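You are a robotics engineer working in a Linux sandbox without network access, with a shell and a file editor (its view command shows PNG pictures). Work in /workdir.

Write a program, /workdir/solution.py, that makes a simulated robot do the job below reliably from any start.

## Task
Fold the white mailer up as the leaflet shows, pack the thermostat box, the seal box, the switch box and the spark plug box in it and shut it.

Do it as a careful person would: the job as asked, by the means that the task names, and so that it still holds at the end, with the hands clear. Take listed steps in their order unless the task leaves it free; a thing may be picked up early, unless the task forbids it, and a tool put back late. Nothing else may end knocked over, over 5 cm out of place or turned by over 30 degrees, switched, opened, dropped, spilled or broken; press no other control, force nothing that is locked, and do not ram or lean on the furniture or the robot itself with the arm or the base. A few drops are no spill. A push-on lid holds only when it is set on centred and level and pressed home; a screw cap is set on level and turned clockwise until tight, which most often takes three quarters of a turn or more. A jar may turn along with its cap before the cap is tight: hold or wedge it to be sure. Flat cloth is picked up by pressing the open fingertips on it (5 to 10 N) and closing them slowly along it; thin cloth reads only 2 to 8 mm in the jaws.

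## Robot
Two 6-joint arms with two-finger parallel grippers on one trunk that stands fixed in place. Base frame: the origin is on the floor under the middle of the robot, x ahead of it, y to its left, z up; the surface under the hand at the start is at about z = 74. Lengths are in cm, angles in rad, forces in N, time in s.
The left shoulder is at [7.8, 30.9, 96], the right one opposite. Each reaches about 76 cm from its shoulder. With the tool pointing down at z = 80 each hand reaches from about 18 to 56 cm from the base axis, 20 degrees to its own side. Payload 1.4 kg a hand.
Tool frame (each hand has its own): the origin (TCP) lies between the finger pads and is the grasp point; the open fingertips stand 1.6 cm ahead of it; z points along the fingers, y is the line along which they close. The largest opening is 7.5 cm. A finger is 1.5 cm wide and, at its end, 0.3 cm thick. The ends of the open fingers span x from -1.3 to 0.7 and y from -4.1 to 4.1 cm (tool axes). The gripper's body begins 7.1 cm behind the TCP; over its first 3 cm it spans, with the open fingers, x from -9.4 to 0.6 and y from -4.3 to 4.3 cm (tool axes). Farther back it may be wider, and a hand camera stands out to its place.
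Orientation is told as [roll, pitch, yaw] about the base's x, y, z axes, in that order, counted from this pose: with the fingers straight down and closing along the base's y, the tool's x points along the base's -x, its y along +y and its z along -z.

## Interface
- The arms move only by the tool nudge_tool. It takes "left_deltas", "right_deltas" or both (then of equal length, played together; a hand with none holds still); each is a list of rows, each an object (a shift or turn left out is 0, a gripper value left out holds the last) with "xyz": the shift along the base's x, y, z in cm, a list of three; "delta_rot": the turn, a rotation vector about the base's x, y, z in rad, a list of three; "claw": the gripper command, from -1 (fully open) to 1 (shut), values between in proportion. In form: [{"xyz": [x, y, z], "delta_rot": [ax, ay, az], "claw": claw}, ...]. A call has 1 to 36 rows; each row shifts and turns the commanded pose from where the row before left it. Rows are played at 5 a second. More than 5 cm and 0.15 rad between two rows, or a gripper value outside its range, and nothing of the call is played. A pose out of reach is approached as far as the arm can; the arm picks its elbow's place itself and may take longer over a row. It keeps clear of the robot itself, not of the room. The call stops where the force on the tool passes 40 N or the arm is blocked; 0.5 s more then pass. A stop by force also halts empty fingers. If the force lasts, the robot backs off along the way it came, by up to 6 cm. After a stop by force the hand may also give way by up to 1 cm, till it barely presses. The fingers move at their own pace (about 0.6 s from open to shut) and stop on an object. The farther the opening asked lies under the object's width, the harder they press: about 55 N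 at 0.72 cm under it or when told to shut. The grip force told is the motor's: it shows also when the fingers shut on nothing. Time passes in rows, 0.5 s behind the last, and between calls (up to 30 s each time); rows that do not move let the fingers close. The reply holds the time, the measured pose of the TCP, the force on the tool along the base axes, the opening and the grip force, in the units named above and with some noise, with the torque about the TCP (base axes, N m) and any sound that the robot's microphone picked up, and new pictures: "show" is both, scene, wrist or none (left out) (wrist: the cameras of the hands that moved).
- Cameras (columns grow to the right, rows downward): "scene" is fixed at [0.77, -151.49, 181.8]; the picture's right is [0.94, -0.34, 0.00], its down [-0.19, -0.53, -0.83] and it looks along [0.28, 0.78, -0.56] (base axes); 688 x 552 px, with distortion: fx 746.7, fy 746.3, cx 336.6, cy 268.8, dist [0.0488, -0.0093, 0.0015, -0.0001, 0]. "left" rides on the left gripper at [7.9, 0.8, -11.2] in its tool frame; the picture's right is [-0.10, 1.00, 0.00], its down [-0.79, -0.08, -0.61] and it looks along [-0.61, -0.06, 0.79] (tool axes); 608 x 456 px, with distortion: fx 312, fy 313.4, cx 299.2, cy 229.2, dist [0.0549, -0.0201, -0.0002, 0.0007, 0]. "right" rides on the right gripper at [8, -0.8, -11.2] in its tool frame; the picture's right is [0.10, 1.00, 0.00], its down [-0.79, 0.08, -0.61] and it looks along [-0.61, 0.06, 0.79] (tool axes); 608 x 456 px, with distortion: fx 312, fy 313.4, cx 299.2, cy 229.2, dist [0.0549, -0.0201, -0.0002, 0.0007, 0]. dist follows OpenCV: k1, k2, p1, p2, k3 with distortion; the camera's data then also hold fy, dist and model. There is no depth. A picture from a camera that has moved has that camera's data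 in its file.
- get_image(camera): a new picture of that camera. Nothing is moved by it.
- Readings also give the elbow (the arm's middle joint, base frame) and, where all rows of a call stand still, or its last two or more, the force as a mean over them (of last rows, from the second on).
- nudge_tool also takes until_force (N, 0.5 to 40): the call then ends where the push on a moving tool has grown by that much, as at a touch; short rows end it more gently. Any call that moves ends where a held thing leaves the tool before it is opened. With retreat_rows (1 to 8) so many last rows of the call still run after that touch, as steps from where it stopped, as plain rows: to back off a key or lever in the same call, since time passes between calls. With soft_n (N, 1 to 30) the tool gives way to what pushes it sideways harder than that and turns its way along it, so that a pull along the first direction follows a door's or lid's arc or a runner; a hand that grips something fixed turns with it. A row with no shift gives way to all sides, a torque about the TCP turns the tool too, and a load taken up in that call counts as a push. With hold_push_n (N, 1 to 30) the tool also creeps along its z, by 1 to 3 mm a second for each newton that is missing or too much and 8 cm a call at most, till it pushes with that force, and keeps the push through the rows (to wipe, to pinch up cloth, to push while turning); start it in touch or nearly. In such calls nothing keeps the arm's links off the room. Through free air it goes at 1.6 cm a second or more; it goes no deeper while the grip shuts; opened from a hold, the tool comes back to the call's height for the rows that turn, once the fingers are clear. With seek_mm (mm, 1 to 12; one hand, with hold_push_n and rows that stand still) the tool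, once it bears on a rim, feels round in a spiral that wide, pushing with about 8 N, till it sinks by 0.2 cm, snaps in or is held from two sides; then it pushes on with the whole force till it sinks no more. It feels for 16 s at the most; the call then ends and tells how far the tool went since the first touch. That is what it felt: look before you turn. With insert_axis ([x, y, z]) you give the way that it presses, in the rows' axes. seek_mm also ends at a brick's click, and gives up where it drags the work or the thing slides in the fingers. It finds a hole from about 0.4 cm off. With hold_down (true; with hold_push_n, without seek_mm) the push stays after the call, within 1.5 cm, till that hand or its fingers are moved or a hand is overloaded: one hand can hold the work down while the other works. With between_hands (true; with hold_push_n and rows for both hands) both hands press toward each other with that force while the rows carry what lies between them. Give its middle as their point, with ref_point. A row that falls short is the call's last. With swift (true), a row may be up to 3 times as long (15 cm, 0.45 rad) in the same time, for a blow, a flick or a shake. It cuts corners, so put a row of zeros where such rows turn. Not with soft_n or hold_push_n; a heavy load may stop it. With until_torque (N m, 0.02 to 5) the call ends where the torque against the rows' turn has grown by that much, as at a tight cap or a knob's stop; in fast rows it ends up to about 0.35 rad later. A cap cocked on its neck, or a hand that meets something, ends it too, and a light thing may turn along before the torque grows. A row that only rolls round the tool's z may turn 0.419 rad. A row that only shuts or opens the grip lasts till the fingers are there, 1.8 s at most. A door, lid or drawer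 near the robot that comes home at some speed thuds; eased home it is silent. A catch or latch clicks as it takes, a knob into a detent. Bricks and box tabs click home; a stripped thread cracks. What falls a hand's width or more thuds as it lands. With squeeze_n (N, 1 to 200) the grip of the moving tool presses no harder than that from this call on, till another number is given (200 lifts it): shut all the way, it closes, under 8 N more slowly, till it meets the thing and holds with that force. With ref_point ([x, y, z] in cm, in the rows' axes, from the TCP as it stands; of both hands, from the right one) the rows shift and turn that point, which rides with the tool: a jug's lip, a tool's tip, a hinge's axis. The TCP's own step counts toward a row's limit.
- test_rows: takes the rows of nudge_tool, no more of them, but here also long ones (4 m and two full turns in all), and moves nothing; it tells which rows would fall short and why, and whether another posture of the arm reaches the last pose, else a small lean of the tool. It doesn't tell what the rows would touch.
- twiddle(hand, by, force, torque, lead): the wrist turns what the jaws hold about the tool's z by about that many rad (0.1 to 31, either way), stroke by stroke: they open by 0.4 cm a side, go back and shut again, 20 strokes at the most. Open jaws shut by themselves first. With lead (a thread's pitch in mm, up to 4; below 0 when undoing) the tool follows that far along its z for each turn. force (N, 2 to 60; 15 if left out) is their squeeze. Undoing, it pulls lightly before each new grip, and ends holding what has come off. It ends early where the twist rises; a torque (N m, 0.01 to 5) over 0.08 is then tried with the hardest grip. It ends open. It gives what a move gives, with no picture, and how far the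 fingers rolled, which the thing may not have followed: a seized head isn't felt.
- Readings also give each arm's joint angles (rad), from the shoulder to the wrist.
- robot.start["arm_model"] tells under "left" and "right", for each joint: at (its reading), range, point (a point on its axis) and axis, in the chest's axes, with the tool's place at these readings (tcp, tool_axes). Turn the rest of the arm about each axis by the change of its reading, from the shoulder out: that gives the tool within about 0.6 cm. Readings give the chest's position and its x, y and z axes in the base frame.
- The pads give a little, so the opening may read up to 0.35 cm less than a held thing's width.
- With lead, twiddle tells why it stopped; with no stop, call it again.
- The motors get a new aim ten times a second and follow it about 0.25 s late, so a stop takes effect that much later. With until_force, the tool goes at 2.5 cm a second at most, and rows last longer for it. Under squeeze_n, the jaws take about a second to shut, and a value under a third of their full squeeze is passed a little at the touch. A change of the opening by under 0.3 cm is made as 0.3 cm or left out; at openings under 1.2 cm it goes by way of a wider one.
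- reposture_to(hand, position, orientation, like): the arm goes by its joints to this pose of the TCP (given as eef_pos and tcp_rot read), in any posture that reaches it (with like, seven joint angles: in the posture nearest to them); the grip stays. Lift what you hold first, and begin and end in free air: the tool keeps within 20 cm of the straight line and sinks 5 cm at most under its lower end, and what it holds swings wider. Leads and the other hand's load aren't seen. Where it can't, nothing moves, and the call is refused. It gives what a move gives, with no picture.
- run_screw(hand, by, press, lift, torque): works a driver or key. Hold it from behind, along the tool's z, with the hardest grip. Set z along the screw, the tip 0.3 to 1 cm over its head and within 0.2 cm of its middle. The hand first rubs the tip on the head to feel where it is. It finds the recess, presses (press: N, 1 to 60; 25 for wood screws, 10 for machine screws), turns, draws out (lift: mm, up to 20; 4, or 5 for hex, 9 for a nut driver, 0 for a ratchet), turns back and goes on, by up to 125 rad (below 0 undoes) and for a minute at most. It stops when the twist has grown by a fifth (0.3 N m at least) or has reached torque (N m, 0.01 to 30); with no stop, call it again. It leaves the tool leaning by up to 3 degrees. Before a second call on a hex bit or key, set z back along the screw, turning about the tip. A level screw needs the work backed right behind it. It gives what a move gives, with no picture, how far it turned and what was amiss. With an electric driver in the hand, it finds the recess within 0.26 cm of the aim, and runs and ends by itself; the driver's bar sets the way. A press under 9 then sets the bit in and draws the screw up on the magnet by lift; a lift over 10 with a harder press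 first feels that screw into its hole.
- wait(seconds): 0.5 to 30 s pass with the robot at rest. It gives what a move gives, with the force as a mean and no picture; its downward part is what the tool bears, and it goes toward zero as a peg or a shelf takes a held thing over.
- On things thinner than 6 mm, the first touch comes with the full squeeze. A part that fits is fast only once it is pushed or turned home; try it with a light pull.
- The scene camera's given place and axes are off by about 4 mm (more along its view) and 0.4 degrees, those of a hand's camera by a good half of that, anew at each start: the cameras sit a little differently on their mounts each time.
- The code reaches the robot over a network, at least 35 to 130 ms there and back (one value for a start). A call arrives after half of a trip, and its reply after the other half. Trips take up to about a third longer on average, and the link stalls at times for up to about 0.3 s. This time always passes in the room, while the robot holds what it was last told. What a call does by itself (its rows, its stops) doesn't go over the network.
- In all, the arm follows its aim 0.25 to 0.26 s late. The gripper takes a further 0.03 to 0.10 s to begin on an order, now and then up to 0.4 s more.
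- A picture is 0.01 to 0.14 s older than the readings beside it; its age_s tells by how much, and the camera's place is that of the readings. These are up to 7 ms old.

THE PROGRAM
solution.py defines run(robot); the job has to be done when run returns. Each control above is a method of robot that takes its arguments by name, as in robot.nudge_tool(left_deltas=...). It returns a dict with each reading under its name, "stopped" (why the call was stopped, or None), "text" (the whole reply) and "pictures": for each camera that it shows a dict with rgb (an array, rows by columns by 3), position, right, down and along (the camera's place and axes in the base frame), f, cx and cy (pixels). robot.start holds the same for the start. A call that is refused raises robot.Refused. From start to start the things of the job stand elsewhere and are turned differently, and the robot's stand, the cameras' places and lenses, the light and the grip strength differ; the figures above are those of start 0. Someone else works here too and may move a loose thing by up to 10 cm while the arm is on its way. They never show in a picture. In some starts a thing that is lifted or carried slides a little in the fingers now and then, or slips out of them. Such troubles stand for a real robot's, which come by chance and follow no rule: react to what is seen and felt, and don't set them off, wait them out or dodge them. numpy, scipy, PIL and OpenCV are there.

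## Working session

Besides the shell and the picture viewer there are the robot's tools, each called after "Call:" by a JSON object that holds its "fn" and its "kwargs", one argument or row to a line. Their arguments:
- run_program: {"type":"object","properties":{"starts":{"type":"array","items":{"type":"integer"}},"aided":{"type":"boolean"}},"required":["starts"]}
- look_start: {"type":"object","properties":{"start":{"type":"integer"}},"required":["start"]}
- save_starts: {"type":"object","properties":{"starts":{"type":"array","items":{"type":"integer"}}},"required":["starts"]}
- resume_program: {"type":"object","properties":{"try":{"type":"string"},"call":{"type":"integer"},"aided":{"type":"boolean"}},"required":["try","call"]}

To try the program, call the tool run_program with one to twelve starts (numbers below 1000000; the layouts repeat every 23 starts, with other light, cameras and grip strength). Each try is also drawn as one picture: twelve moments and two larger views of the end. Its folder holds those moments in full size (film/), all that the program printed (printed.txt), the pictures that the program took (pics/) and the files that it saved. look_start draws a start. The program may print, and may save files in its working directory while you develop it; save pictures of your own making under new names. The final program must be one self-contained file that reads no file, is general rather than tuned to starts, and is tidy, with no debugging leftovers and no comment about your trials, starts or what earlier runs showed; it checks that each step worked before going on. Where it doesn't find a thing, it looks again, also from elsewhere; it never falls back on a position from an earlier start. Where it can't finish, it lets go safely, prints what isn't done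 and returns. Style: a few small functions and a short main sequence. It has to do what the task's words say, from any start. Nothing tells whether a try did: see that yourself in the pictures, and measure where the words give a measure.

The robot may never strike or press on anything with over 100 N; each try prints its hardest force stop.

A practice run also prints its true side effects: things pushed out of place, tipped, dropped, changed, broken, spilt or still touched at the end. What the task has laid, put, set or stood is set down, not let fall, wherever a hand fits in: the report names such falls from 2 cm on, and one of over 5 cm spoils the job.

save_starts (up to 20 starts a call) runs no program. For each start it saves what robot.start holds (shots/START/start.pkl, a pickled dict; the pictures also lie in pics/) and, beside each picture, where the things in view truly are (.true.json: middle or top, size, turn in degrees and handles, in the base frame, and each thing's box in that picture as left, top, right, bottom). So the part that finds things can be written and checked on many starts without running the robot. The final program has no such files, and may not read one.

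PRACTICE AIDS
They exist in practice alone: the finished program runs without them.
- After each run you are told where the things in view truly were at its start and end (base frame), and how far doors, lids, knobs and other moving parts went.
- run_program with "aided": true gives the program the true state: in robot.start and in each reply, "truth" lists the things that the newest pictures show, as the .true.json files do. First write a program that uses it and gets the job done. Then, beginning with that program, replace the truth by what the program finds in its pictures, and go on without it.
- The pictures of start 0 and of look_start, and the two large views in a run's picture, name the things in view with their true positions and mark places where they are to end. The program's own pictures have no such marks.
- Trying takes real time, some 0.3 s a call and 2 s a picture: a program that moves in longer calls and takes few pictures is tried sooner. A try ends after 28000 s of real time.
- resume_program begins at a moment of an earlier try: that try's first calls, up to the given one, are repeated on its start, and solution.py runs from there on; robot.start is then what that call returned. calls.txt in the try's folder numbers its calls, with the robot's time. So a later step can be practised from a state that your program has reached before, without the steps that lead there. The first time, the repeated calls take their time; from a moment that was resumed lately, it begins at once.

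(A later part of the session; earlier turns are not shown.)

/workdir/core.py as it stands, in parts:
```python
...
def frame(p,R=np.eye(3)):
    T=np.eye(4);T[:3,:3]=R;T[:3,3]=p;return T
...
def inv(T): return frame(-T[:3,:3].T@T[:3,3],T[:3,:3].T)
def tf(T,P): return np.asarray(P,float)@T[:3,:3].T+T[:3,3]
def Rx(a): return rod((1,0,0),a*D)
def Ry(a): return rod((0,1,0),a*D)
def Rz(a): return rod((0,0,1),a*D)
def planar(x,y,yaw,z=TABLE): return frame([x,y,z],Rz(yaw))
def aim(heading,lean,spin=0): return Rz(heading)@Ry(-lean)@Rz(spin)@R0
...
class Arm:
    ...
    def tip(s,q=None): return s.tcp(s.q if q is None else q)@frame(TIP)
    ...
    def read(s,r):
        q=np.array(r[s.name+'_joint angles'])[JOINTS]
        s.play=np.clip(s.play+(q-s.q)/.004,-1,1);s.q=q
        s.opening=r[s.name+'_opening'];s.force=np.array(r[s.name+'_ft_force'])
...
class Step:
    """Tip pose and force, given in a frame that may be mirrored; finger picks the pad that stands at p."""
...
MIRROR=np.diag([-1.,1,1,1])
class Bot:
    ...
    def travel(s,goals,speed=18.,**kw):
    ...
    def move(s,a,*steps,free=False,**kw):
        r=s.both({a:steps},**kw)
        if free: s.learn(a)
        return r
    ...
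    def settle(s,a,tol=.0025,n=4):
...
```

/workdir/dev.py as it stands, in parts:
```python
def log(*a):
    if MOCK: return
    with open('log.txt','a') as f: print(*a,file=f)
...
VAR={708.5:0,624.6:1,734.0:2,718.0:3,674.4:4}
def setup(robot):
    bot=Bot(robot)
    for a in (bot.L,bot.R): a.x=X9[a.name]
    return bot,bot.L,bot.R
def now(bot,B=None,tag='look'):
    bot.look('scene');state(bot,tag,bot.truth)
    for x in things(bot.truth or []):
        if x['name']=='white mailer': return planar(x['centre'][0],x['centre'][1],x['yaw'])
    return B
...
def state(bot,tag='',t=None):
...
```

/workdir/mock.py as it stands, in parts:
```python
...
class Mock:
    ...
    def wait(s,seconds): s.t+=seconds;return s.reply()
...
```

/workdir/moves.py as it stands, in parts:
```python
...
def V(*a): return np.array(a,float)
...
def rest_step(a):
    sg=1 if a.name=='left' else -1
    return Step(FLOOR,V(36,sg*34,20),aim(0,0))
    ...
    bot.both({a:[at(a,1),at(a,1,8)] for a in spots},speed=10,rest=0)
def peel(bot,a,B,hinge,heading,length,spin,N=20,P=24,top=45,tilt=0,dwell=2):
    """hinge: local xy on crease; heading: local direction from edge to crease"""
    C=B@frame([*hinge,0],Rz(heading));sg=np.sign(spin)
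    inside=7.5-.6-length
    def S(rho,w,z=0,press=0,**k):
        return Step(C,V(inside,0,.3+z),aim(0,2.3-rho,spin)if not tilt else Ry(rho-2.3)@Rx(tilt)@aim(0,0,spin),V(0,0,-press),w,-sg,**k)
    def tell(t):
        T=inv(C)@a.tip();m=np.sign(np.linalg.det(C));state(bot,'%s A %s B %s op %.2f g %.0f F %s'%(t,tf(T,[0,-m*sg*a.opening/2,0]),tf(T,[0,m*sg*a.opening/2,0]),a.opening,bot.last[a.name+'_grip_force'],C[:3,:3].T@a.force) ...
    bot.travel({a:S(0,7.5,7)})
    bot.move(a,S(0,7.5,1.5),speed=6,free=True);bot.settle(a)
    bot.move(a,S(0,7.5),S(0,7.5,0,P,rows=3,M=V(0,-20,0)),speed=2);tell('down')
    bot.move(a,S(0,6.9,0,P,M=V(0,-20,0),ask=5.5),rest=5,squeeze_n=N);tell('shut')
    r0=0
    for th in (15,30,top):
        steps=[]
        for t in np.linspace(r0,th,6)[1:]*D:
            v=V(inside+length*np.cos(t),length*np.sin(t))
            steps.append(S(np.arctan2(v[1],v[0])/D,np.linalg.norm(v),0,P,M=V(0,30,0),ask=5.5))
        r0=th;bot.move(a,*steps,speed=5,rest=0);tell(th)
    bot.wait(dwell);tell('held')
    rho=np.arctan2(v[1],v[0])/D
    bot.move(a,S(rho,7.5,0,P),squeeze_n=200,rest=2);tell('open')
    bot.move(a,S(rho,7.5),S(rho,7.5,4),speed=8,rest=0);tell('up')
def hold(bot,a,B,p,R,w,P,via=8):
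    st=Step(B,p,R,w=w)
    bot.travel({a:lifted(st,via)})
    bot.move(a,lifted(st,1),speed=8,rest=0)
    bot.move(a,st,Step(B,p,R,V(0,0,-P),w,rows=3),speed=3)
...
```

Call:
{"fn": "run_program", "kwargs": {
  "starts": [9,32,78],
  "aided": true
}}

```text
start 9: the program ran to its end; ended at 91 s after 55 calls; force stops 0; side effects: none; picture: runs/025_start9/film.png
truly, at the start (base frame, cm): white mailer middle [39.4, -4.5, 74.1], turned -91.0 degrees; thermostat box middle [35.1, 28.5, 75.3], turned 165.0 degrees; white mailer inside top [39.8, -4.5, 74.3], turned -91.0 degrees; seal box middle [52.8, 32.2, 74.9], turned -61.0 degrees; switch box middle [40.7, -30.8, 75.3], turned 60.0 degrees; spark plug box middle [45.7, -41.7, 75.1], turned 151.0 degrees; white mailer right front ear middle [31.3, -15.0, 74.1], turned to -0.0 degrees (shut 90.0, open 0.0); white mailer front wall middle [31.4, -4.3, 74.1], turned to 0.0 degrees (shut 90.0, open 0.0); white mailer right outer wall middle [39.2, -16.2, 74.1], turned to -0.0 degrees (shut 90.0, open 0.0); white mailer right wall top middle [39.1, -19.4, 74.1], turned to -0.0 degrees (shut 90.0, open 0.0); white mailer right inner wall middle [39.0, -22.6, 74.1], turned to -0.0 degrees (shut 90.0, open 0.0); white mailer right back ear middle [47.1, -15.4, 74.1], turned to 0.0 degrees (shut 90.0, open 0.0); white mailer back wall middle [47.5, -4.7, 74.1], turned to -0.0 degrees (shut 90.0, open 0.0); white mailer left front ear middle [31.8, 6.5, 74.1], turned to -0.0 degrees (shut 90.0, open 0.0); white mailer left outer wall middle [39.7, 7.3, 74.1], turned to -0.0 degrees (shut 90.0, open 0.0); white mailer left wall top middle [39.8, 10.5, 74.1], turned to -0.0 degrees (shut 90.0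, open 0.0)
truly, at the end (base frame, cm): white mailer middle [38.6, 0.8, 74.2], turned -10.0 degrees; thermostat box middle [33.1, 45.2, 75.3], turned 165.0 degrees; white mailer inside top [38.7, 1.2, 74.3], turned -10.0 degrees; seal box middle [52.8, 32.2, 74.9], turned -61.0 degrees; switch box middle [32.9, -44.0, 75.3], turned 60.0 degrees; spark plug box middle [45.7, -41.7, 75.1], turned 151.0 degrees; white mailer front wall middle [37.2, -7.1, 74.2], turned to 0.1 degrees (shut 90.0, open 0.0); white mailer left front ear middle [26.6, -5.1, 74.2], turned to 0.1 degrees (shut 90.0, open 0.0); white mailer left outer wall middle [27.0, 2.9, 74.2], turned to 0.0 degrees (shut 90.0, open 0.0); white mailer right front ear middle [47.7, -8.9, 74.2], turned to 0.0 degrees (shut 90.0, open 0.0); white mailer left wall top middle [23.8, 3.4, 74.2], turned to 0.2 degrees (shut 90.0, open 0.0); white mailer back wall middle [40.0, 8.7, 74.2], turned to 0.0 degrees (shut 90.0, open 0.0); white mailer right outer wall middle [50.1, -1.3, 74.2], turned to 0.0 degrees (shut 90.0, open 0.0); white mailer left back ear middle [29.4, 10.5, 74.2], turned to 0.1 degrees (shut 90.0, open 0.0); white mailer left inner wall middle [20.7, 4.0, 74.2], turned to -0.0 degrees (shut 90.0, open 0.0); white mailer right wall top middle [53.3, -1.9, 74.2], turned to 0.1 degrees (shut 90.0, open 0.0)
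truly, parts that move: white mailer right front ear turns from 90 (shut) to 0 (open) degrees: -0 at the start, -0 to -0 on the way, 0 at the end; white mailer front wall turns from 90 (shut) to 0 (open) degrees: 0 at the start, 0 to 1.6 on the way, 0.1 at the end; white mailer right outer wall turns from 90 (shut) to 0 (open) degrees: -0 at the start, -0 to -0 on the way, 0 at the end; white mailer right wall top turns from 90 (shut) to 0 (open) degrees: -0 at the start, -0 to 0.1 on the way, 0.1 at the end; white mailer right inner wall turns from 90 (shut) to 0 (open) degrees: -0 at the start, -0 to -0 on the way, 0 at the end; white mailer right back ear turns from 90 (shut) to 0 (open) degrees: 0 at the start, 0 to 0 on the way, 0 at the end; white mailer back wall turns from 90 (shut) to 0 (open) degrees: -0 at the start, -0.1 to -0 on the way, 0 at the end; white mailer left front ear turns from 90 (shut) to 0 (open) degrees: -0 at the start, -0 to 0.1 on the way, 0.1 at the end

start 32: the program ran to its end; ended at 88 s after 54 calls; force stops 0; side effects: none; picture: runs/025_start32/film.png
truly, at the start (base frame, cm): white mailer middle [39.4, -4.5, 74.1], turned -91.0 degrees; thermostat box middle [35.1, 28.5, 75.3], turned 165.0 degrees; white mailer inside top [39.8, -4.5, 74.3], turned -91.0 degrees; seal box middle [52.8, 32.2, 74.9], turned -61.0 degrees; switch box middle [40.7, -30.8, 75.3], turned 60.0 degrees; spark plug box middle [45.7, -41.7, 75.1], turned 151.0 degrees; white mailer left front ear middle [31.8, 6.5, 74.1], turned to -0.0 degrees (shut 90.0, open 0.0); white mailer left inner wall middle [39.9, 13.7, 74.1], turned to -0.0 degrees (shut 90.0, open 0.0); white mailer left wall top middle [39.8, 10.5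, 74.1], turned to -0.0 degrees (shut 90.0, open 0.0); white mailer right front ear middle [31.3, -15.0, 74.1], turned to -0.0 degrees (shut 90.0, open 0.0); white mailer left outer wall middle [39.7, 7.3, 74.1], turned to -0.0 degrees (shut 90.0, open 0.0); white mailer right outer wall middle [39.2, -16.2, 74.1], turned to -0.0 degrees (shut 90.0, open 0.0); white mailer right wall top middle [39.1, -19.4, 74.1], turned to -0.0 degrees (shut 90.0, open 0.0); white mailer front wall middle [31.4, -4.3, 74.1], turned to 0.0 degrees (shut 90.0, open 0.0); white mailer right inner wall middle [39.0, -22.6, 74.1], turned to -0.0 degrees (shut 90.0, open 0.0); white mailer left back ear middle [47.6, 6.1, 74.1], turned to 0.0 degrees (shut 90.0, open 0.0)
truly, at the end (base frame, cm): white mailer middle [39.1, 1.5, 74.2], turned -12.0 degrees; thermostat box middle [33.0, 44.6, 75.3], turned 165.0 degrees; white mailer inside top [39.2, 1.9, 74.3], turned -12.0 degrees; seal box middle [52.8, 32.2, 74.9], turned -61.0 degrees; switch box middle [32.8, -44.0, 75.3], turned 60.0 degrees; spark plug box middle [45.7, -41.7, 75.1], turned 151.0 degrees; white mailer front wall middle [37.4, -6.3, 74.5], turned to 7.1 degrees (shut 90.0, open 0.0); white mailer left front ear middle [26.9, -3.9, 74.5], turned to 0.0 degrees (shut 90.0, open 0.0); white mailer left outer wall middle [27.6, 4.0, 74.2], turned to 0.0 degrees (shut 90.0, open 0.0); white mailer right front ear middle [47.9, -8.5, 74.5], turned to 0.1 degrees (shut 90.0, open 0.0); white mailer left wall top middle [24.4, 4.7, 74.2], turned to 0.1 degrees (shut 90.0, open 0.0); white mailer back wall middle [40.8, 9.4, 74.2], turned to -0.0 degrees (shut 90.0, open 0.0); white mailer right outer wall middle [50.6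, -1.0, 74.2], turned to 0.1 degrees (shut 90.0, open 0.0); white mailer left inner wall middle [21.4, 5.4, 74.2], turned to -0.0 degrees (shut 90.0, open 0.0); white mailer left back ear middle [30.3, 11.5, 74.2], turned to 0.0 degrees (shut 90.0, open 0.0); white mailer right wall top middle [53.7, -1.7, 74.2], turned to 0.1 degrees (shut 90.0, open 0.0)
truly, parts that move: white mailer left front ear turns from 90 (shut) to 0 (open) degrees: -0 at the start, -0 to -0 on the way, 0 at the end; white mailer left inner wall turns from 90 (shut) to 0 (open) degrees: -0 at the start, -0 to -0 on the way, -0 at the end; white mailer left wall top turns from 90 (shut) to 0 (open) degrees: -0 at the start, -0 to 0.1 on the way, 0.1 at the end; white mailer right front ear turns from 90 (shut) to 0 (open) degrees: -0 at the start, -0 to 0.1 on the way, 0.1 at the end; white mailer left outer wall turns from 90 (shut) to 0 (open) degrees: -0 at the start, -0 to -0 on the way, 0 at the end; white mailer right outer wall turns from 90 (shut) to 0 (open) degrees: -0 at the start, -0 to 0.1 on the way, 0.1 at the end; white mailer right wall top turns from 90 (shut) to 0 (open) degrees: -0 at the start, -0 to 0.1 on the way, 0.1 at the end; white mailer front wall turns from 90 (shut) to 0 (open) degrees: 0 at the start, 0 to 29.2 on the way, 7.1 at the end

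start 78: the program ran to its end; ended at 95 s after 55 calls; force stops 0; side effects: none; picture: runs/025_start78/film.png
truly, at the start (base frame, cm): white mailer middle [39.4, -4.5, 74.1], turned -91.0 degrees; thermostat box middle [35.1, 28.5, 75.3], turned 165.0 degrees; white mailer inside top [39.8, -4.5, 74.3], turned -91.0 degrees; seal box middle [52.8, 32.2, 74.9], turned -61.0 degrees; switch box middle [40.7, -30.8, 75.3], turned 60.0 degrees; spark plug box middle [45.7, -41.7, 75.1], turned 151.0 degrees; white mailer left front ear middle [31.8, 6.5, 74.1], turned to -0.0 degrees (shut 90.0, open 0.0); white mailer left outer wall middle [39.7, 7.3, 74.1], turned to -0.0 degrees (shut 90.0, open 0.0); white mailer left wall top middle [39.8, 10.5, 74.1], turned to -0.0 degrees (shut 90.0, open 0.0); white mailer left inner wall middle [39.9, 13.7, 74.1], turned to -0.0 degrees (shut 90.0, open 0.0); white mailer front wall middle [31.4, -4.3, 74.1], turned to 0.0 degrees (shut 90.0, open 0.0); white mailer right front ear middle [31.3, -15.0, 74.1], turned to -0.0 degrees (shut 90.0, open 0.0); white mailer left back ear middle [47.6, 6.1, 74.1], turned to 0.0 degrees (shut 90.0, open 0.0); white mailer right outer wall middle [39.2, -16.2, 74.1], turned to -0.0 degrees (shut 90.0, open 0.0); white mailer right wall top middle [39.1, -19.4, 74.1], turned to -0.0 degrees (shut 90.0, open 0.0); white mailer right inner wall middle [39.0, -22.6, 74.1], turned to -0.0 degrees (shut 90.0, open 0.0)
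truly, at the end (base frame, cm): white mailer middle [38.0, 0.9, 74.2], turned -8.0 degrees; thermostat box middle [33.1, 44.7, 75.3], turned 165.0 degrees; white mailer inside top [38.1, 1.2, 74.3], turned -8.0 degrees; seal box middle [52.8, 32.2, 74.9], turned -61.0 degrees; switch box middle [32.7, -44.0, 75.3], turned 60.0 degrees; spark plug box middle [45.7, -41.7, 75.1], turned 151.0 degrees; white mailer front wall middle [36.9, -7.0, 74.9], turned to 15.9 degrees (shut 90.0, open 0.0); white mailer left front ear middle [26.3, -5.4, 74.9], turned to 0.1 degrees (shut 90.0, open 0.0); white mailer left outer wall middle [26.4, 2.5, 74.2], turned to 0.1 degrees (shut 90.0, open 0.0); white mailer right front ear middle [47.6, -8.4, 74.9], turned to 0.1 degrees (shut 90.0, open 0.0); white mailer left wall top middle [23.2, 2.9, 74.2], turned to 0.2 degrees (shut 90.0, open 0.0); white mailer back wall middle [39.1, 8.8, 74.2], turned to 0.0 degrees (shut 90.0, open 0.0); white mailer right outer wall middle [49.7, -0.8, 74.2], turned to 0.2 degrees (shut 90.0, open 0.0); white mailer left inner wall middle [20.1, 3.4, 74.2], turned to -0.0 degrees (shut 90.0, open 0.0); white mailer left back ear middle [28.5, 10.2, 74.2], turned to 0.1 degrees (shut 90.0, open 0.0); white mailer right wall top middle [52.9, -1.2, 74.2], turned to 0.1 degrees (shut 90.0, open 0.0)
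truly, parts that move: white mailer left front ear turns from 90 (shut) to 0 (open) degrees: -0 at the start, -0 to 0.1 on the way, 0.1 at the end; white mailer left outer wall turns from 90 (shut) to 0 (open) degrees: -0 at the start, -0 to 0.2 on the way, 0.1 at the end; white mailer left wall top turns from 90 (shut) to 0 (open) degrees: -0 at the start, -0 to 0.2 on the way, 0.2 at the end; white mailer left inner wall turns from 90 (shut) to 0 (open) degrees: -0 at the start, -0 to -0 on the way, -0 at the end; white mailer front wall turns from 90 (shut) to 0 (open) degrees: 0 at the start, 0 to 37.7 on the way, 15.9 at the end; white mailer right front ear turns from 90 (shut) to 0 (open) degrees: -0 at the start, -0.1 to 0.1 on the way, 0.1 at the end; white mailer left back ear turns from 90 (shut) to 0 (open) degrees: 0 at the start, 0 to 0.1 on the way, 0.1 at the end; white mailer right outer wall turns from 90 (shut) to 0 (open) degrees: -0 at the start, -0 to 0.2 on the way, 0.2 at the end
```

```bash
cd /workdir && for d in $(ls -d runs/* | tail -3); do echo == $d; cat $d/log.txt | sed 's/tilt 0//;s/, 74\.[12]//'; done
```

```text
== runs/025_start32
box grip 5.12 5.2 11.5
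box grip 3.16 3.2 7.5
  l [39.67  9.88 73.87] e [ 1.01 -0.51  0.43] load 3.7 F [ 5.  -2.9  5.1] t=38 [39.3, -2.7] yaw -78.0  
  r [ 37.52 -15.23  74.42] e [-0.32 -0.14 -0.12] load 4.2 F [-6.7 -2.5 10.2] t=38 [39.3, -2.7] yaw -78.0  
  l [36.   11.66 73.92] e [ 0.73 -0.78  0.38] load 3.0 F [ 5.2 -2.5  5.6] t=40 [39.4, -1.2] yaw -66.0  
  r [ 40.72 -13.64  74.38] e [-0.52 -0.24 -0.08] load 3.8 F [-6. -2. 11.] t=40 [39.4, -1.2] yaw -66.0  
  l [32.23 12.04 73.96] e [ 0.69 -0.62  0.34] load 2.4 F [ 5.1 -0.3  5.6] t=41 [39.0, 0.0] yaw -56.0  
  r [ 42.83 -11.7   74.39] e [ 0.25  0.29 -0.09] load 4.1 F [-4.8 -4.6  9.8] t=41 [39.0, 0.0] yaw -56.0  
look           t=43 [39.0, 0.1] yaw -56.0  
  l [39.79 14.01 73.85] e [ 0.76 -0.58  0.45] load 3.9 F [ 5.7 -1.2  8.7] t=48 [39.2, 0.4] yaw -45.0  
  r [ 37.26 -10.71  74.39] e [-0.12 -0.08 -0.09] load 4.4 F [-5.9 -0.4 10.1] t=48 [39.2, 0.4] yaw -45.0  
  l [35.17 13.91 73.94] e [ 1.29 -0.51  0.36] load 2.8 F [5.3 0.3 6.7] t=50 [39.2, 0.8] yaw -32.0  
  r [ 40.41 -10.7   74.45] e [-0.55 -0.13 -0.15] load 4.0 F [-6.9 -2.  10.6] t=50 [39.2, 0.8] yaw -32.0  
  l [31.94 12.76 73.98] e [ 0.57 -0.43  0.32] load 2.5 F [4.  0.9 2.8] t=51 [39.2, 1.0] yaw -24.0  
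  r [ 42.26 -10.06  74.38] e [ 0.2   0.04 -0.08] load 4.1 F [-7.8 -2.9  9.3] t=51 [39.2, 1.0] yaw -24.0  
look           t=52 [39.2, 1.1] yaw -24.0  
  l [38.84 14.66 73.85] e [ 0.9  -0.46  0.45] load 3.8 F [ 5.9 -0.8  5.9] t=58 [39.0, 0.9] yaw -20.0  
  r [38.03 -9.01 74.41] e [ 0.11  0.26 -0.11] load 4.5 F [-8.6  0.2 11.7] t=58 [39.0, 0.9] yaw -20.0  
  l [36.55 14.27 73.93] e [ 0.91 -0.44  0.37] load 3.1 F [5.5 0.1 4. ] t=59 [39.0, 0.6] yaw -15.0  
  r [39.51 -9.55 74.43] e [-0.45  0.43 -0.13] load 4.0 F [-6.2 -0.2 10. ] t=59 [39.0, 0.6] yaw -15.0  
  l [34.72 13.48 73.99] e [ 0.48 -0.27  0.31] load 2.8 F [6.3 0.7 5.1] t=60 [38.9, 0.5] yaw -12.0  
  r [40.15 -9.66 74.41] e [-0.17  0.36 -0.11] load 3.8 F [-7.3 -0.8  9.8] t=60 [38.9, 0.5] yaw -12.0  
look           t=62 [38.9, 0.5] yaw -12.0  
look           t=64 [38.9, 0.5] yaw -12.0  
down A [ 1.01  0.19 -0.23] B [-6.46  0.15 -0.47] op 7.48 g 0 F [-0.22  0.57 26.2 ] t=75 [38.9, 0.5] yaw -12.0  
shut A [ 0.96  0.17 -0.25] B [-6.03  0.14 -0.47] op 7.00 g 14 F [-3.44 -2.57 23.6 ] t=77 [38.9, 0.4] yaw -12.0  
15 A [ 1.08  0.21 -0.22] B [-5.73  0.17  1.  ] op 6.92 g 12 F [-2.61 -3.11 19.7 ] t=79 [38.9, 0.4] yaw -12.0  F=15
30 A [ 0.64  0.13 -0.17] B [-5.09  0.11  2.25] op 6.22 g 6 F [-3.7  -2.32 19.1 ] t=81 [38.9, 0.4] yaw -12.0  F=29
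45 A [ 0.15  0.16 -0.28] B [-4.22  0.25  2.76] op 5.32 g 0 F [-1.84 -1.92 21.2 ] t=82 [38.9, 0.7] yaw -12.0  F=7
held A [ 0.11  0.18 -0.23] B [-4.21  0.3   2.87] op 5.32 g 0 F [-4.99 -1.06 15.6 ] t=85 [38.9, 0.7] yaw -12.0  F=7
open A [ 0.65 -0.02 -0.22] B [-5.29  0.17  4.16] op 7.38 g 0 F [-3.48  1.   15.6 ] t=86 [39.1, 1.0] yaw -12.0  F=7
up A [ 0.66 -0.16  4.42] B [-5.4  -0.03  8.84] op 7.50 g 0 F [-0.39 -0.08 -1.5 ] t=88 [39.1, 1.5] yaw -12.0  F=7
look           t=88 [39.1, 1.5] yaw -12.0  F=7
== runs/025_start78
box grip 5.12 5.2 12.3
box grip 3.16 3.2 8.1
  l [40.03  9.76 73.59] e [ 0.65 -0.39  0.71] load 7.8 F [ 8.5 -4.3 16.9] t=41 [38.8, -3.2] yaw -82.0  
  r [ 35.64 -15.69  74.31] e [ 1.55  0.32 -0.01] load 9.6 F [-11.1  -2.9  24.5] t=41 [38.8, -3.2] yaw -82.0  
  l [35.37 11.9  73.73] e [ 1.36 -1.03  0.57] load 6.7 F [ 8.5 -2.7 14.1] t=43 [38.8, -1.0] yaw -64.0  
  r [ 39.72 -13.67  74.31] e [ 0.49 -0.2  -0.01] load 9.8 F [-11.1  -6.2  22.5] t=43 [38.8, -1.0] yaw -64.0  
  l [32.11 12.39 73.85] e [ 0.81 -0.98  0.45] load 6.0 F [ 7.8  0.2 13.2] t=44 [38.6, 0.6] yaw -53.0  
  r [ 42.26 -11.41  74.27] e [ 0.83 -0.    0.03] load 10.2 F [-7.6 -8.3 22.8] t=44 [38.6, 0.6] yaw -53.0  
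look           t=46 [38.5, 0.7] yaw -51.0  
  l [39.43 14.54 73.63] e [ 0.79 -0.7   0.67] load 7.8 F [ 9.7 -1.4 15.1] t=52 [38.5, 0.9] yaw -42.0  
  r [36.14 -9.77 74.34] e [ 0.74 -0.1  -0.04] load 9.1 F [-10.3   2.3  21.8] t=52 [38.5, 0.9] yaw -42.0  
  l [35.04 14.33 73.76] e [ 1.25 -0.73  0.54] load 6.8 F [ 8.9  1.4 15.8] t=53 [38.4, 1.1] yaw -27.0  
  r [ 39.15 -10.07  74.27] e [ 0.47 -0.03  0.03] load 9.5 F [-11.4  -1.1  23.9] t=53 [38.4, 1.1] yaw -27.0  
  l [32.09 13.26 73.87] e [ 0.42 -0.93  0.43] load 6.8 F [ 8.6  3.3 15.3] t=55 [38.4, 1.3] yaw -16.0  
  r [41.69 -9.43 74.27] e [ 0.55 -0.11  0.03] load 9.8 F [-11.7  -4.9  23.4] t=55 [38.4, 1.3] yaw -16.0  
look           t=56 [38.4, 1.3] yaw -15.0  
  l [38.5  14.88 73.69] e [ 0.35 -0.52  0.61] load 8.2 F [10.9  3.2 15.1] t=62 [38.3, 1.2] yaw -14.0  
  r [37.42 -8.82 74.3 ] e [ 0.43  0.31 -0.  ] load 8.6 F [-8.7  3.5 22.9] t=62 [38.3, 1.2] yaw -14.0  
  l [37.12 14.22 73.74] e [ 0.43 -0.3   0.56] load 7.9 F [ 9.8  3.3 15.1] t=64 [38.1, 0.7] yaw -10.0  
  r [38.08 -9.54 74.26] e [0.46 0.6  0.04] load 8.7 F [-11.    3.9  22.4] t=64 [38.1, 0.7] yaw -10.0  
  l [36.14 13.91 73.74] e [ 0.1  -0.53  0.56] load 8.1 F [10.3  3.9 13.9] t=65 [38.0, 0.4] yaw -8.0  
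  r [38.53 -9.81 74.28] e [0.7  0.51 0.02] load 9.1 F [-11.6   2.9  23.4] t=65 [38.0, 0.4] yaw -8.0  
look           t=67 [38.0, 0.4] yaw -8.0  
look           t=70 [38.0, 0.4] yaw -8.0  
down A [ 1.06  0.17 -0.24] B [-6.43  0.18 -0.5 ] op 7.49 g 0 F [-2.76 -1.2  27.3 ] t=82 [38.0, 0.4] yaw -8.0  
shut A [ 0.74  0.17 -0.29] B [-5.98  0.2  -0.51] op 6.73 g 24 F [-1.63  0.07 25.3 ] t=84 [38.0, 0.3] yaw -8.0  
15 A [ 0.26  0.08 -0.16] B [-5.44  0.09  0.92] op 5.80 g 13 F [-2.39 -0.23 21.7 ] t=86 [38.0, 0.5] yaw -8.0  F=13
30 A [ 0.36  0.13 -0.19] B [-4.91  0.14  2.  ] op 5.71 g 9 F [-3.58 -1.11 20.6 ] t=87 [38.0, 0.5] yaw -8.0  F=25
45 A [ 0.58  0.38 -0.37] B [-4.12  0.36  2.78] op 5.66 g 5 F [-5.26  0.07 20.2 ] t=89 [38.0, 0.5] yaw -8.0  F=37
held A [ 0.5   0.36 -0.32] B [-4.18  0.36  2.87] op 5.66 g 5 F [-4.41 -0.92 19.5 ] t=91 [38.0, 0.5] yaw -8.0  F=38
open A [ 0.59  0.21 -0.23] B [-5.36  0.29  4.1 ] op 7.36 g 0 F [-3.94  1.47 18.2 ] t=92 [38.0, 0.5] yaw -8.0  F=16
up A [ 0.47 -0.13  4.65] B [-5.58 -0.    9.08] op 7.50 g 0 F [ 0.03 -0.2  -1.6 ] t=94 [38.0, 0.9] yaw -8.0  F=16
look           t=94 [38.0, 0.9] yaw -8.0  F=16
== runs/025_start9
box grip 5.11 5.2 12.4
box grip 3.15 3.2 7.3
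  l [39.91  9.83 73.82] e [ 0.77 -0.45  0.48] load 5.2 F [ 5.2 -4.4  9.4] t=39 [39.2, -3.0] yaw -80.0  
  r [ 36.62 -15.47  74.39] e [ 0.57  0.09 -0.09] load 6.3 F [-8.5 -1.5 16.8] t=39 [39.2, -3.0] yaw -80.0  
  l [35.86 11.79 73.9 ] e [ 0.87 -0.92  0.4 ] load 4.4 F [ 7.9 -1.5 10.7] t=41 [39.2, -1.1] yaw -66.0  
  r [ 40.26 -13.67  74.37] e [-0.06 -0.2  -0.07] load 6.2 F [-7.7 -4.4 14.2] t=41 [39.2, -1.1] yaw -66.0  
  l [32.41 12.16 73.95] e [ 0.5  -0.75  0.35] load 4.0 F [ 5.9 -1.   9.9] t=42 [38.8, 0.3] yaw -55.0  
  r [ 42.63 -11.55  74.33] e [ 0.45  0.14 -0.03] load 6.5 F [-7.2 -6.2 14.6] t=42 [38.8, 0.3] yaw -55.0  
look           t=44 [38.8, 0.4] yaw -54.0  
  l [39.68 14.4  73.75] e [ 0.73 -0.76  0.55] load 5.3 F [ 8.6 -1.5  9.7] t=50 [38.9, 0.6] yaw -44.0  
  r [ 36.63 -10.26  74.37] e [ 0.41 -0.11 -0.07] load 6.3 F [-8.  -0.1 14.5] t=50 [38.9, 0.6] yaw -44.0  
  l [35.39 14.28 73.92] e [ 1.   -0.78  0.38] load 4.5 F [7.  0.5 9.5] t=51 [39.1, 1.0] yaw -31.0  
  r [ 39.7  -10.29  74.33] e [ 0.06 -0.22 -0.03] load 6.3 F [-8.9 -1.5 16. ] t=51 [39.1, 1.0] yaw -31.0  
  l [32.29 13.17 73.99] e [ 0.22 -0.83  0.31] load 4.7 F [5.3 2.4 8.9] t=52 [39.2, 1.3] yaw -22.0  
  r [41.81 -9.79 74.32] e [ 0.56 -0.02 -0.02] load 6.7 F [-9.4 -2.7 14.3] t=52 [39.2, 1.3] yaw -22.0  
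look           t=54 [39.2, 1.3] yaw -21.0  
  l [39.18 14.77 73.84] e [ 0.44 -0.43  0.46] load 5.6 F [ 7.2 -0.2  9. ] t=59 [39.0, 1.2] yaw -19.0  
  r [37.77 -8.88 74.38] e [ 0.45  0.3  -0.08] load 6.1 F [-8.5  2.  16.2] t=59 [39.0, 1.2] yaw -19.0  
  l [36.86 14.13 73.86] e [ 0.72 -0.22  0.44] load 5.0 F [7.7 0.9 9.4] t=60 [38.7, 0.8] yaw -15.0  
  r [38.5  -9.43 74.32] e [ 0.48  0.42 -0.02] load 6.4 F [-8.7  1.7 15.3] t=60 [38.7, 0.8] yaw -15.0  
  l [34.86 13.5  73.87] e [ 0.68 -0.22  0.43] load 4.5 F [7.2 1.4 8.4] t=62 [38.5, 0.6] yaw -10.0  
  r [39.4  -9.74 74.37] e [ 0.33  0.44 -0.07] load 6.6 F [-10.3   0.   15.7] t=62 [38.5, 0.6] yaw -10.0  
look           t=64 [38.5, 0.6] yaw -10.0  
look           t=66 [38.5, 0.6] yaw -10.0  
down A [ 1.14  0.29 -0.21] B [-6.29  0.31 -0.48] op 7.43 g 0 F [ 0.9   0.67 26.9 ] t=79 [38.5, 0.6] yaw -10.0  
shut A [ 0.97  0.28 -0.18] B [-6.06  0.31 -0.43] op 7.04 g 18 F [-1.89 -1.35 23.6 ] t=80 [38.5, 0.5] yaw -10.0  
15 A [ 0.84  0.23 -0.16] B [-5.59  0.29  0.97] op 6.53 g 0 F [-0.72 -0.53 19.8 ] t=82 [38.5, 0.6] yaw -10.0  F=2
30 A [ 0.85  0.27 -0.18] B [-4.38  0.31  1.89] op 5.62 g 0 F [-1.54 -1.08 18.6 ] t=84 [38.5, 0.6] yaw -10.0  
45 A [ 1.    0.26 -0.23] B [-3.63  0.31  2.89] op 5.58 g 0 F [-2.95 -1.13 18.7 ] t=85 [38.5, 0.6] yaw -10.0  
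held A [ 0.97  0.3  -0.17] B [-3.64  0.36  2.99] op 5.58 g 0 F [-3.04 -1.75 17.8 ] t=88 [38.5, 0.6] yaw -10.0  
open A [ 1.25  0.18 -0.22] B [-4.73  0.28  4.07] op 7.36 g 0 F [-2.15  1.85 16.5 ] t=89 [38.5, 0.6] yaw -10.0  
up A [ 0.94 -0.45  4.49] B [-5.12 -0.31  8.89] op 7.49 g 0 F [ 0.13  0.43 -0.7 ] t=91 [38.6, 0.8] yaw -10.0  
look           t=91 [38.6, 0.8] yaw -10.0  
```

```bash
cd /workdir && python3 - <<'E'
m=open('moves.py').read()
a=m.index('def peel(');b=m.index('def hold(')
m=m[:a]+'''def peel(bot,a,B,hinge,heading,length,spin,N=20,P=24,top=45,tilt=0,dwell=1,ramp=0,speed=8,Mb=20):
    """hinge: local xy on crease; heading: local direction from edge to crease"""
    C=B@frame([*hinge,0],Rz(heading));sg=np.sign(spin)
    inside=7.5-.55-length
    def S(rho,w,z=0,press=0,d=inside,**k):
        return Step(C,V(d,0,.3+z),Ry(rho-2.3)@Rx(tilt)@aim(0,0,spin),V(0,0,-press),w,-sg,**k)
    def tell(t):
        T=inv(C)@a.tip();m=np.sign(np.linalg.det(C));state(bot,'%s A %s B %s op %.2f g %.0f F %s'%(t,tf(T,[0,-m*sg*a.opening/2,0]),tf(T,[0,m*sg*a.opening/2,0]),a.opening,bot.last[a.name+'_grip_force'],C[:3,:3].T@a.force))
    bot.travel({a:S(0,7.5,7)})
    bot.move(a,S(0,7.5,1.5),speed=6,free=True);bot.settle(a)
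    bot.move(a,S(0,7.5),S(0,7.5,0,P,rows=3,M=V(0,-Mb,0)),speed=2);tell('down')
    if ramp: bot.move(a,S(0,6.9,0,P,M=V(0,-Mb,0),ask=6.6),rest=2,squeeze_n=200)
    else: bot.move(a,S(0,6.9,0,P,M=V(0,-Mb,0),ask=0),rest=4,squeeze_n=N)
    tell('shut')
    steps=[]
    for t in np.linspace(0,top,10)[1:]*D:
        d=inside-ramp*t/D/top;v=V(d+length*np.cos(t),length*np.sin(t));w=np.linalg.norm(v)
        steps.append(S(np.arctan2(v[1],v[0])/D,w,0,P,d,M=V(0,30,0),ask=w-.45 if ramp else 0))
    bot.move(a,*steps,speed=speed,rest=0);tell(top)
    rho=np.arctan2(v[1],v[0])/D
    if dwell: bot.wait(dwell);tell('held')
    bot.move(a,S(rho,7.5,0,P),S(rho,7.5),S(rho,7.5,4),squeeze_n=200,rest=0,speed=8);tell('up')
'''+m[b:]
open('moves.py','w').write(m)
E
cat > e12.py <<'E'
def run(robot):
    bot,L,R=setup(robot)
    v=VAR[robot.start['pictures']['scene']['f']]
    B=planar(39.4,-4.5,-91)
    k=[dict(N=18,P=30),dict(ramp=1.,P=28),dict(N=24,P=32),dict(N=12,P=24)][v]
    k2=[dict(N=12,P=24),dict(ramp=1.,P=18),dict(N=18,P=28),dict(N=9,P=20)][v]
    log(k,k2)
    try:
        bot.travel({R:rest_step(R)})
        B=now(bot,B)
        peel(bot,L,B,(-6,-5.15),90,5.7,-90,top=35,**k)
        B=now(bot,B)
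        peel(bot,L,B,(-14.64,2.6),0,6.3,90,top=36,**k2)
        bot.travel({L:rest_step(L)})
        B=now(bot,B)
        peel(bot,R,B@MIRROR,(-14.64,2.6),0,6.3,90,top=36,**k2)
        bot.travel({R:rest_step(R)})
        now(bot)
    except (Fail,robot.Refused) as e: print('FAIL',e)
E
./mk moves.py e12.py && python3 mock.py 9 | grep -E "MOCK|FAIL|time"
cat > lg <<'E'
#!/bin/bash
for d in $(ls -d runs/* | tail -${1:-1}); do echo == $d; cat $d/log.txt | sed 's/tilt 0//;s/, 74\.[12]//;s/  */ /g;s/\[ /[/g;s/ \]/]/g' | grep -E "${2:-.}"; done
E
chmod +x lg
```

```text
FAIL left out of reach [32.25  1.63 79.98] [ 0.76  1.09  0.9   1.5   1.27 -0.82]
time 14.8 calls 6
```

```bash
cd /workdir && sed -i 's/top=35,/top=29,/' e12.py && ./mk moves.py e12.py && python3 mock.py 9 | grep -E "MOCK|FAIL|time"
```

```text
   MOCK unreachable left [42.79 11.33 83.43] [0.59 1.1  0.81 1.5  2.04 0.69]
time 50.2 calls 21
```

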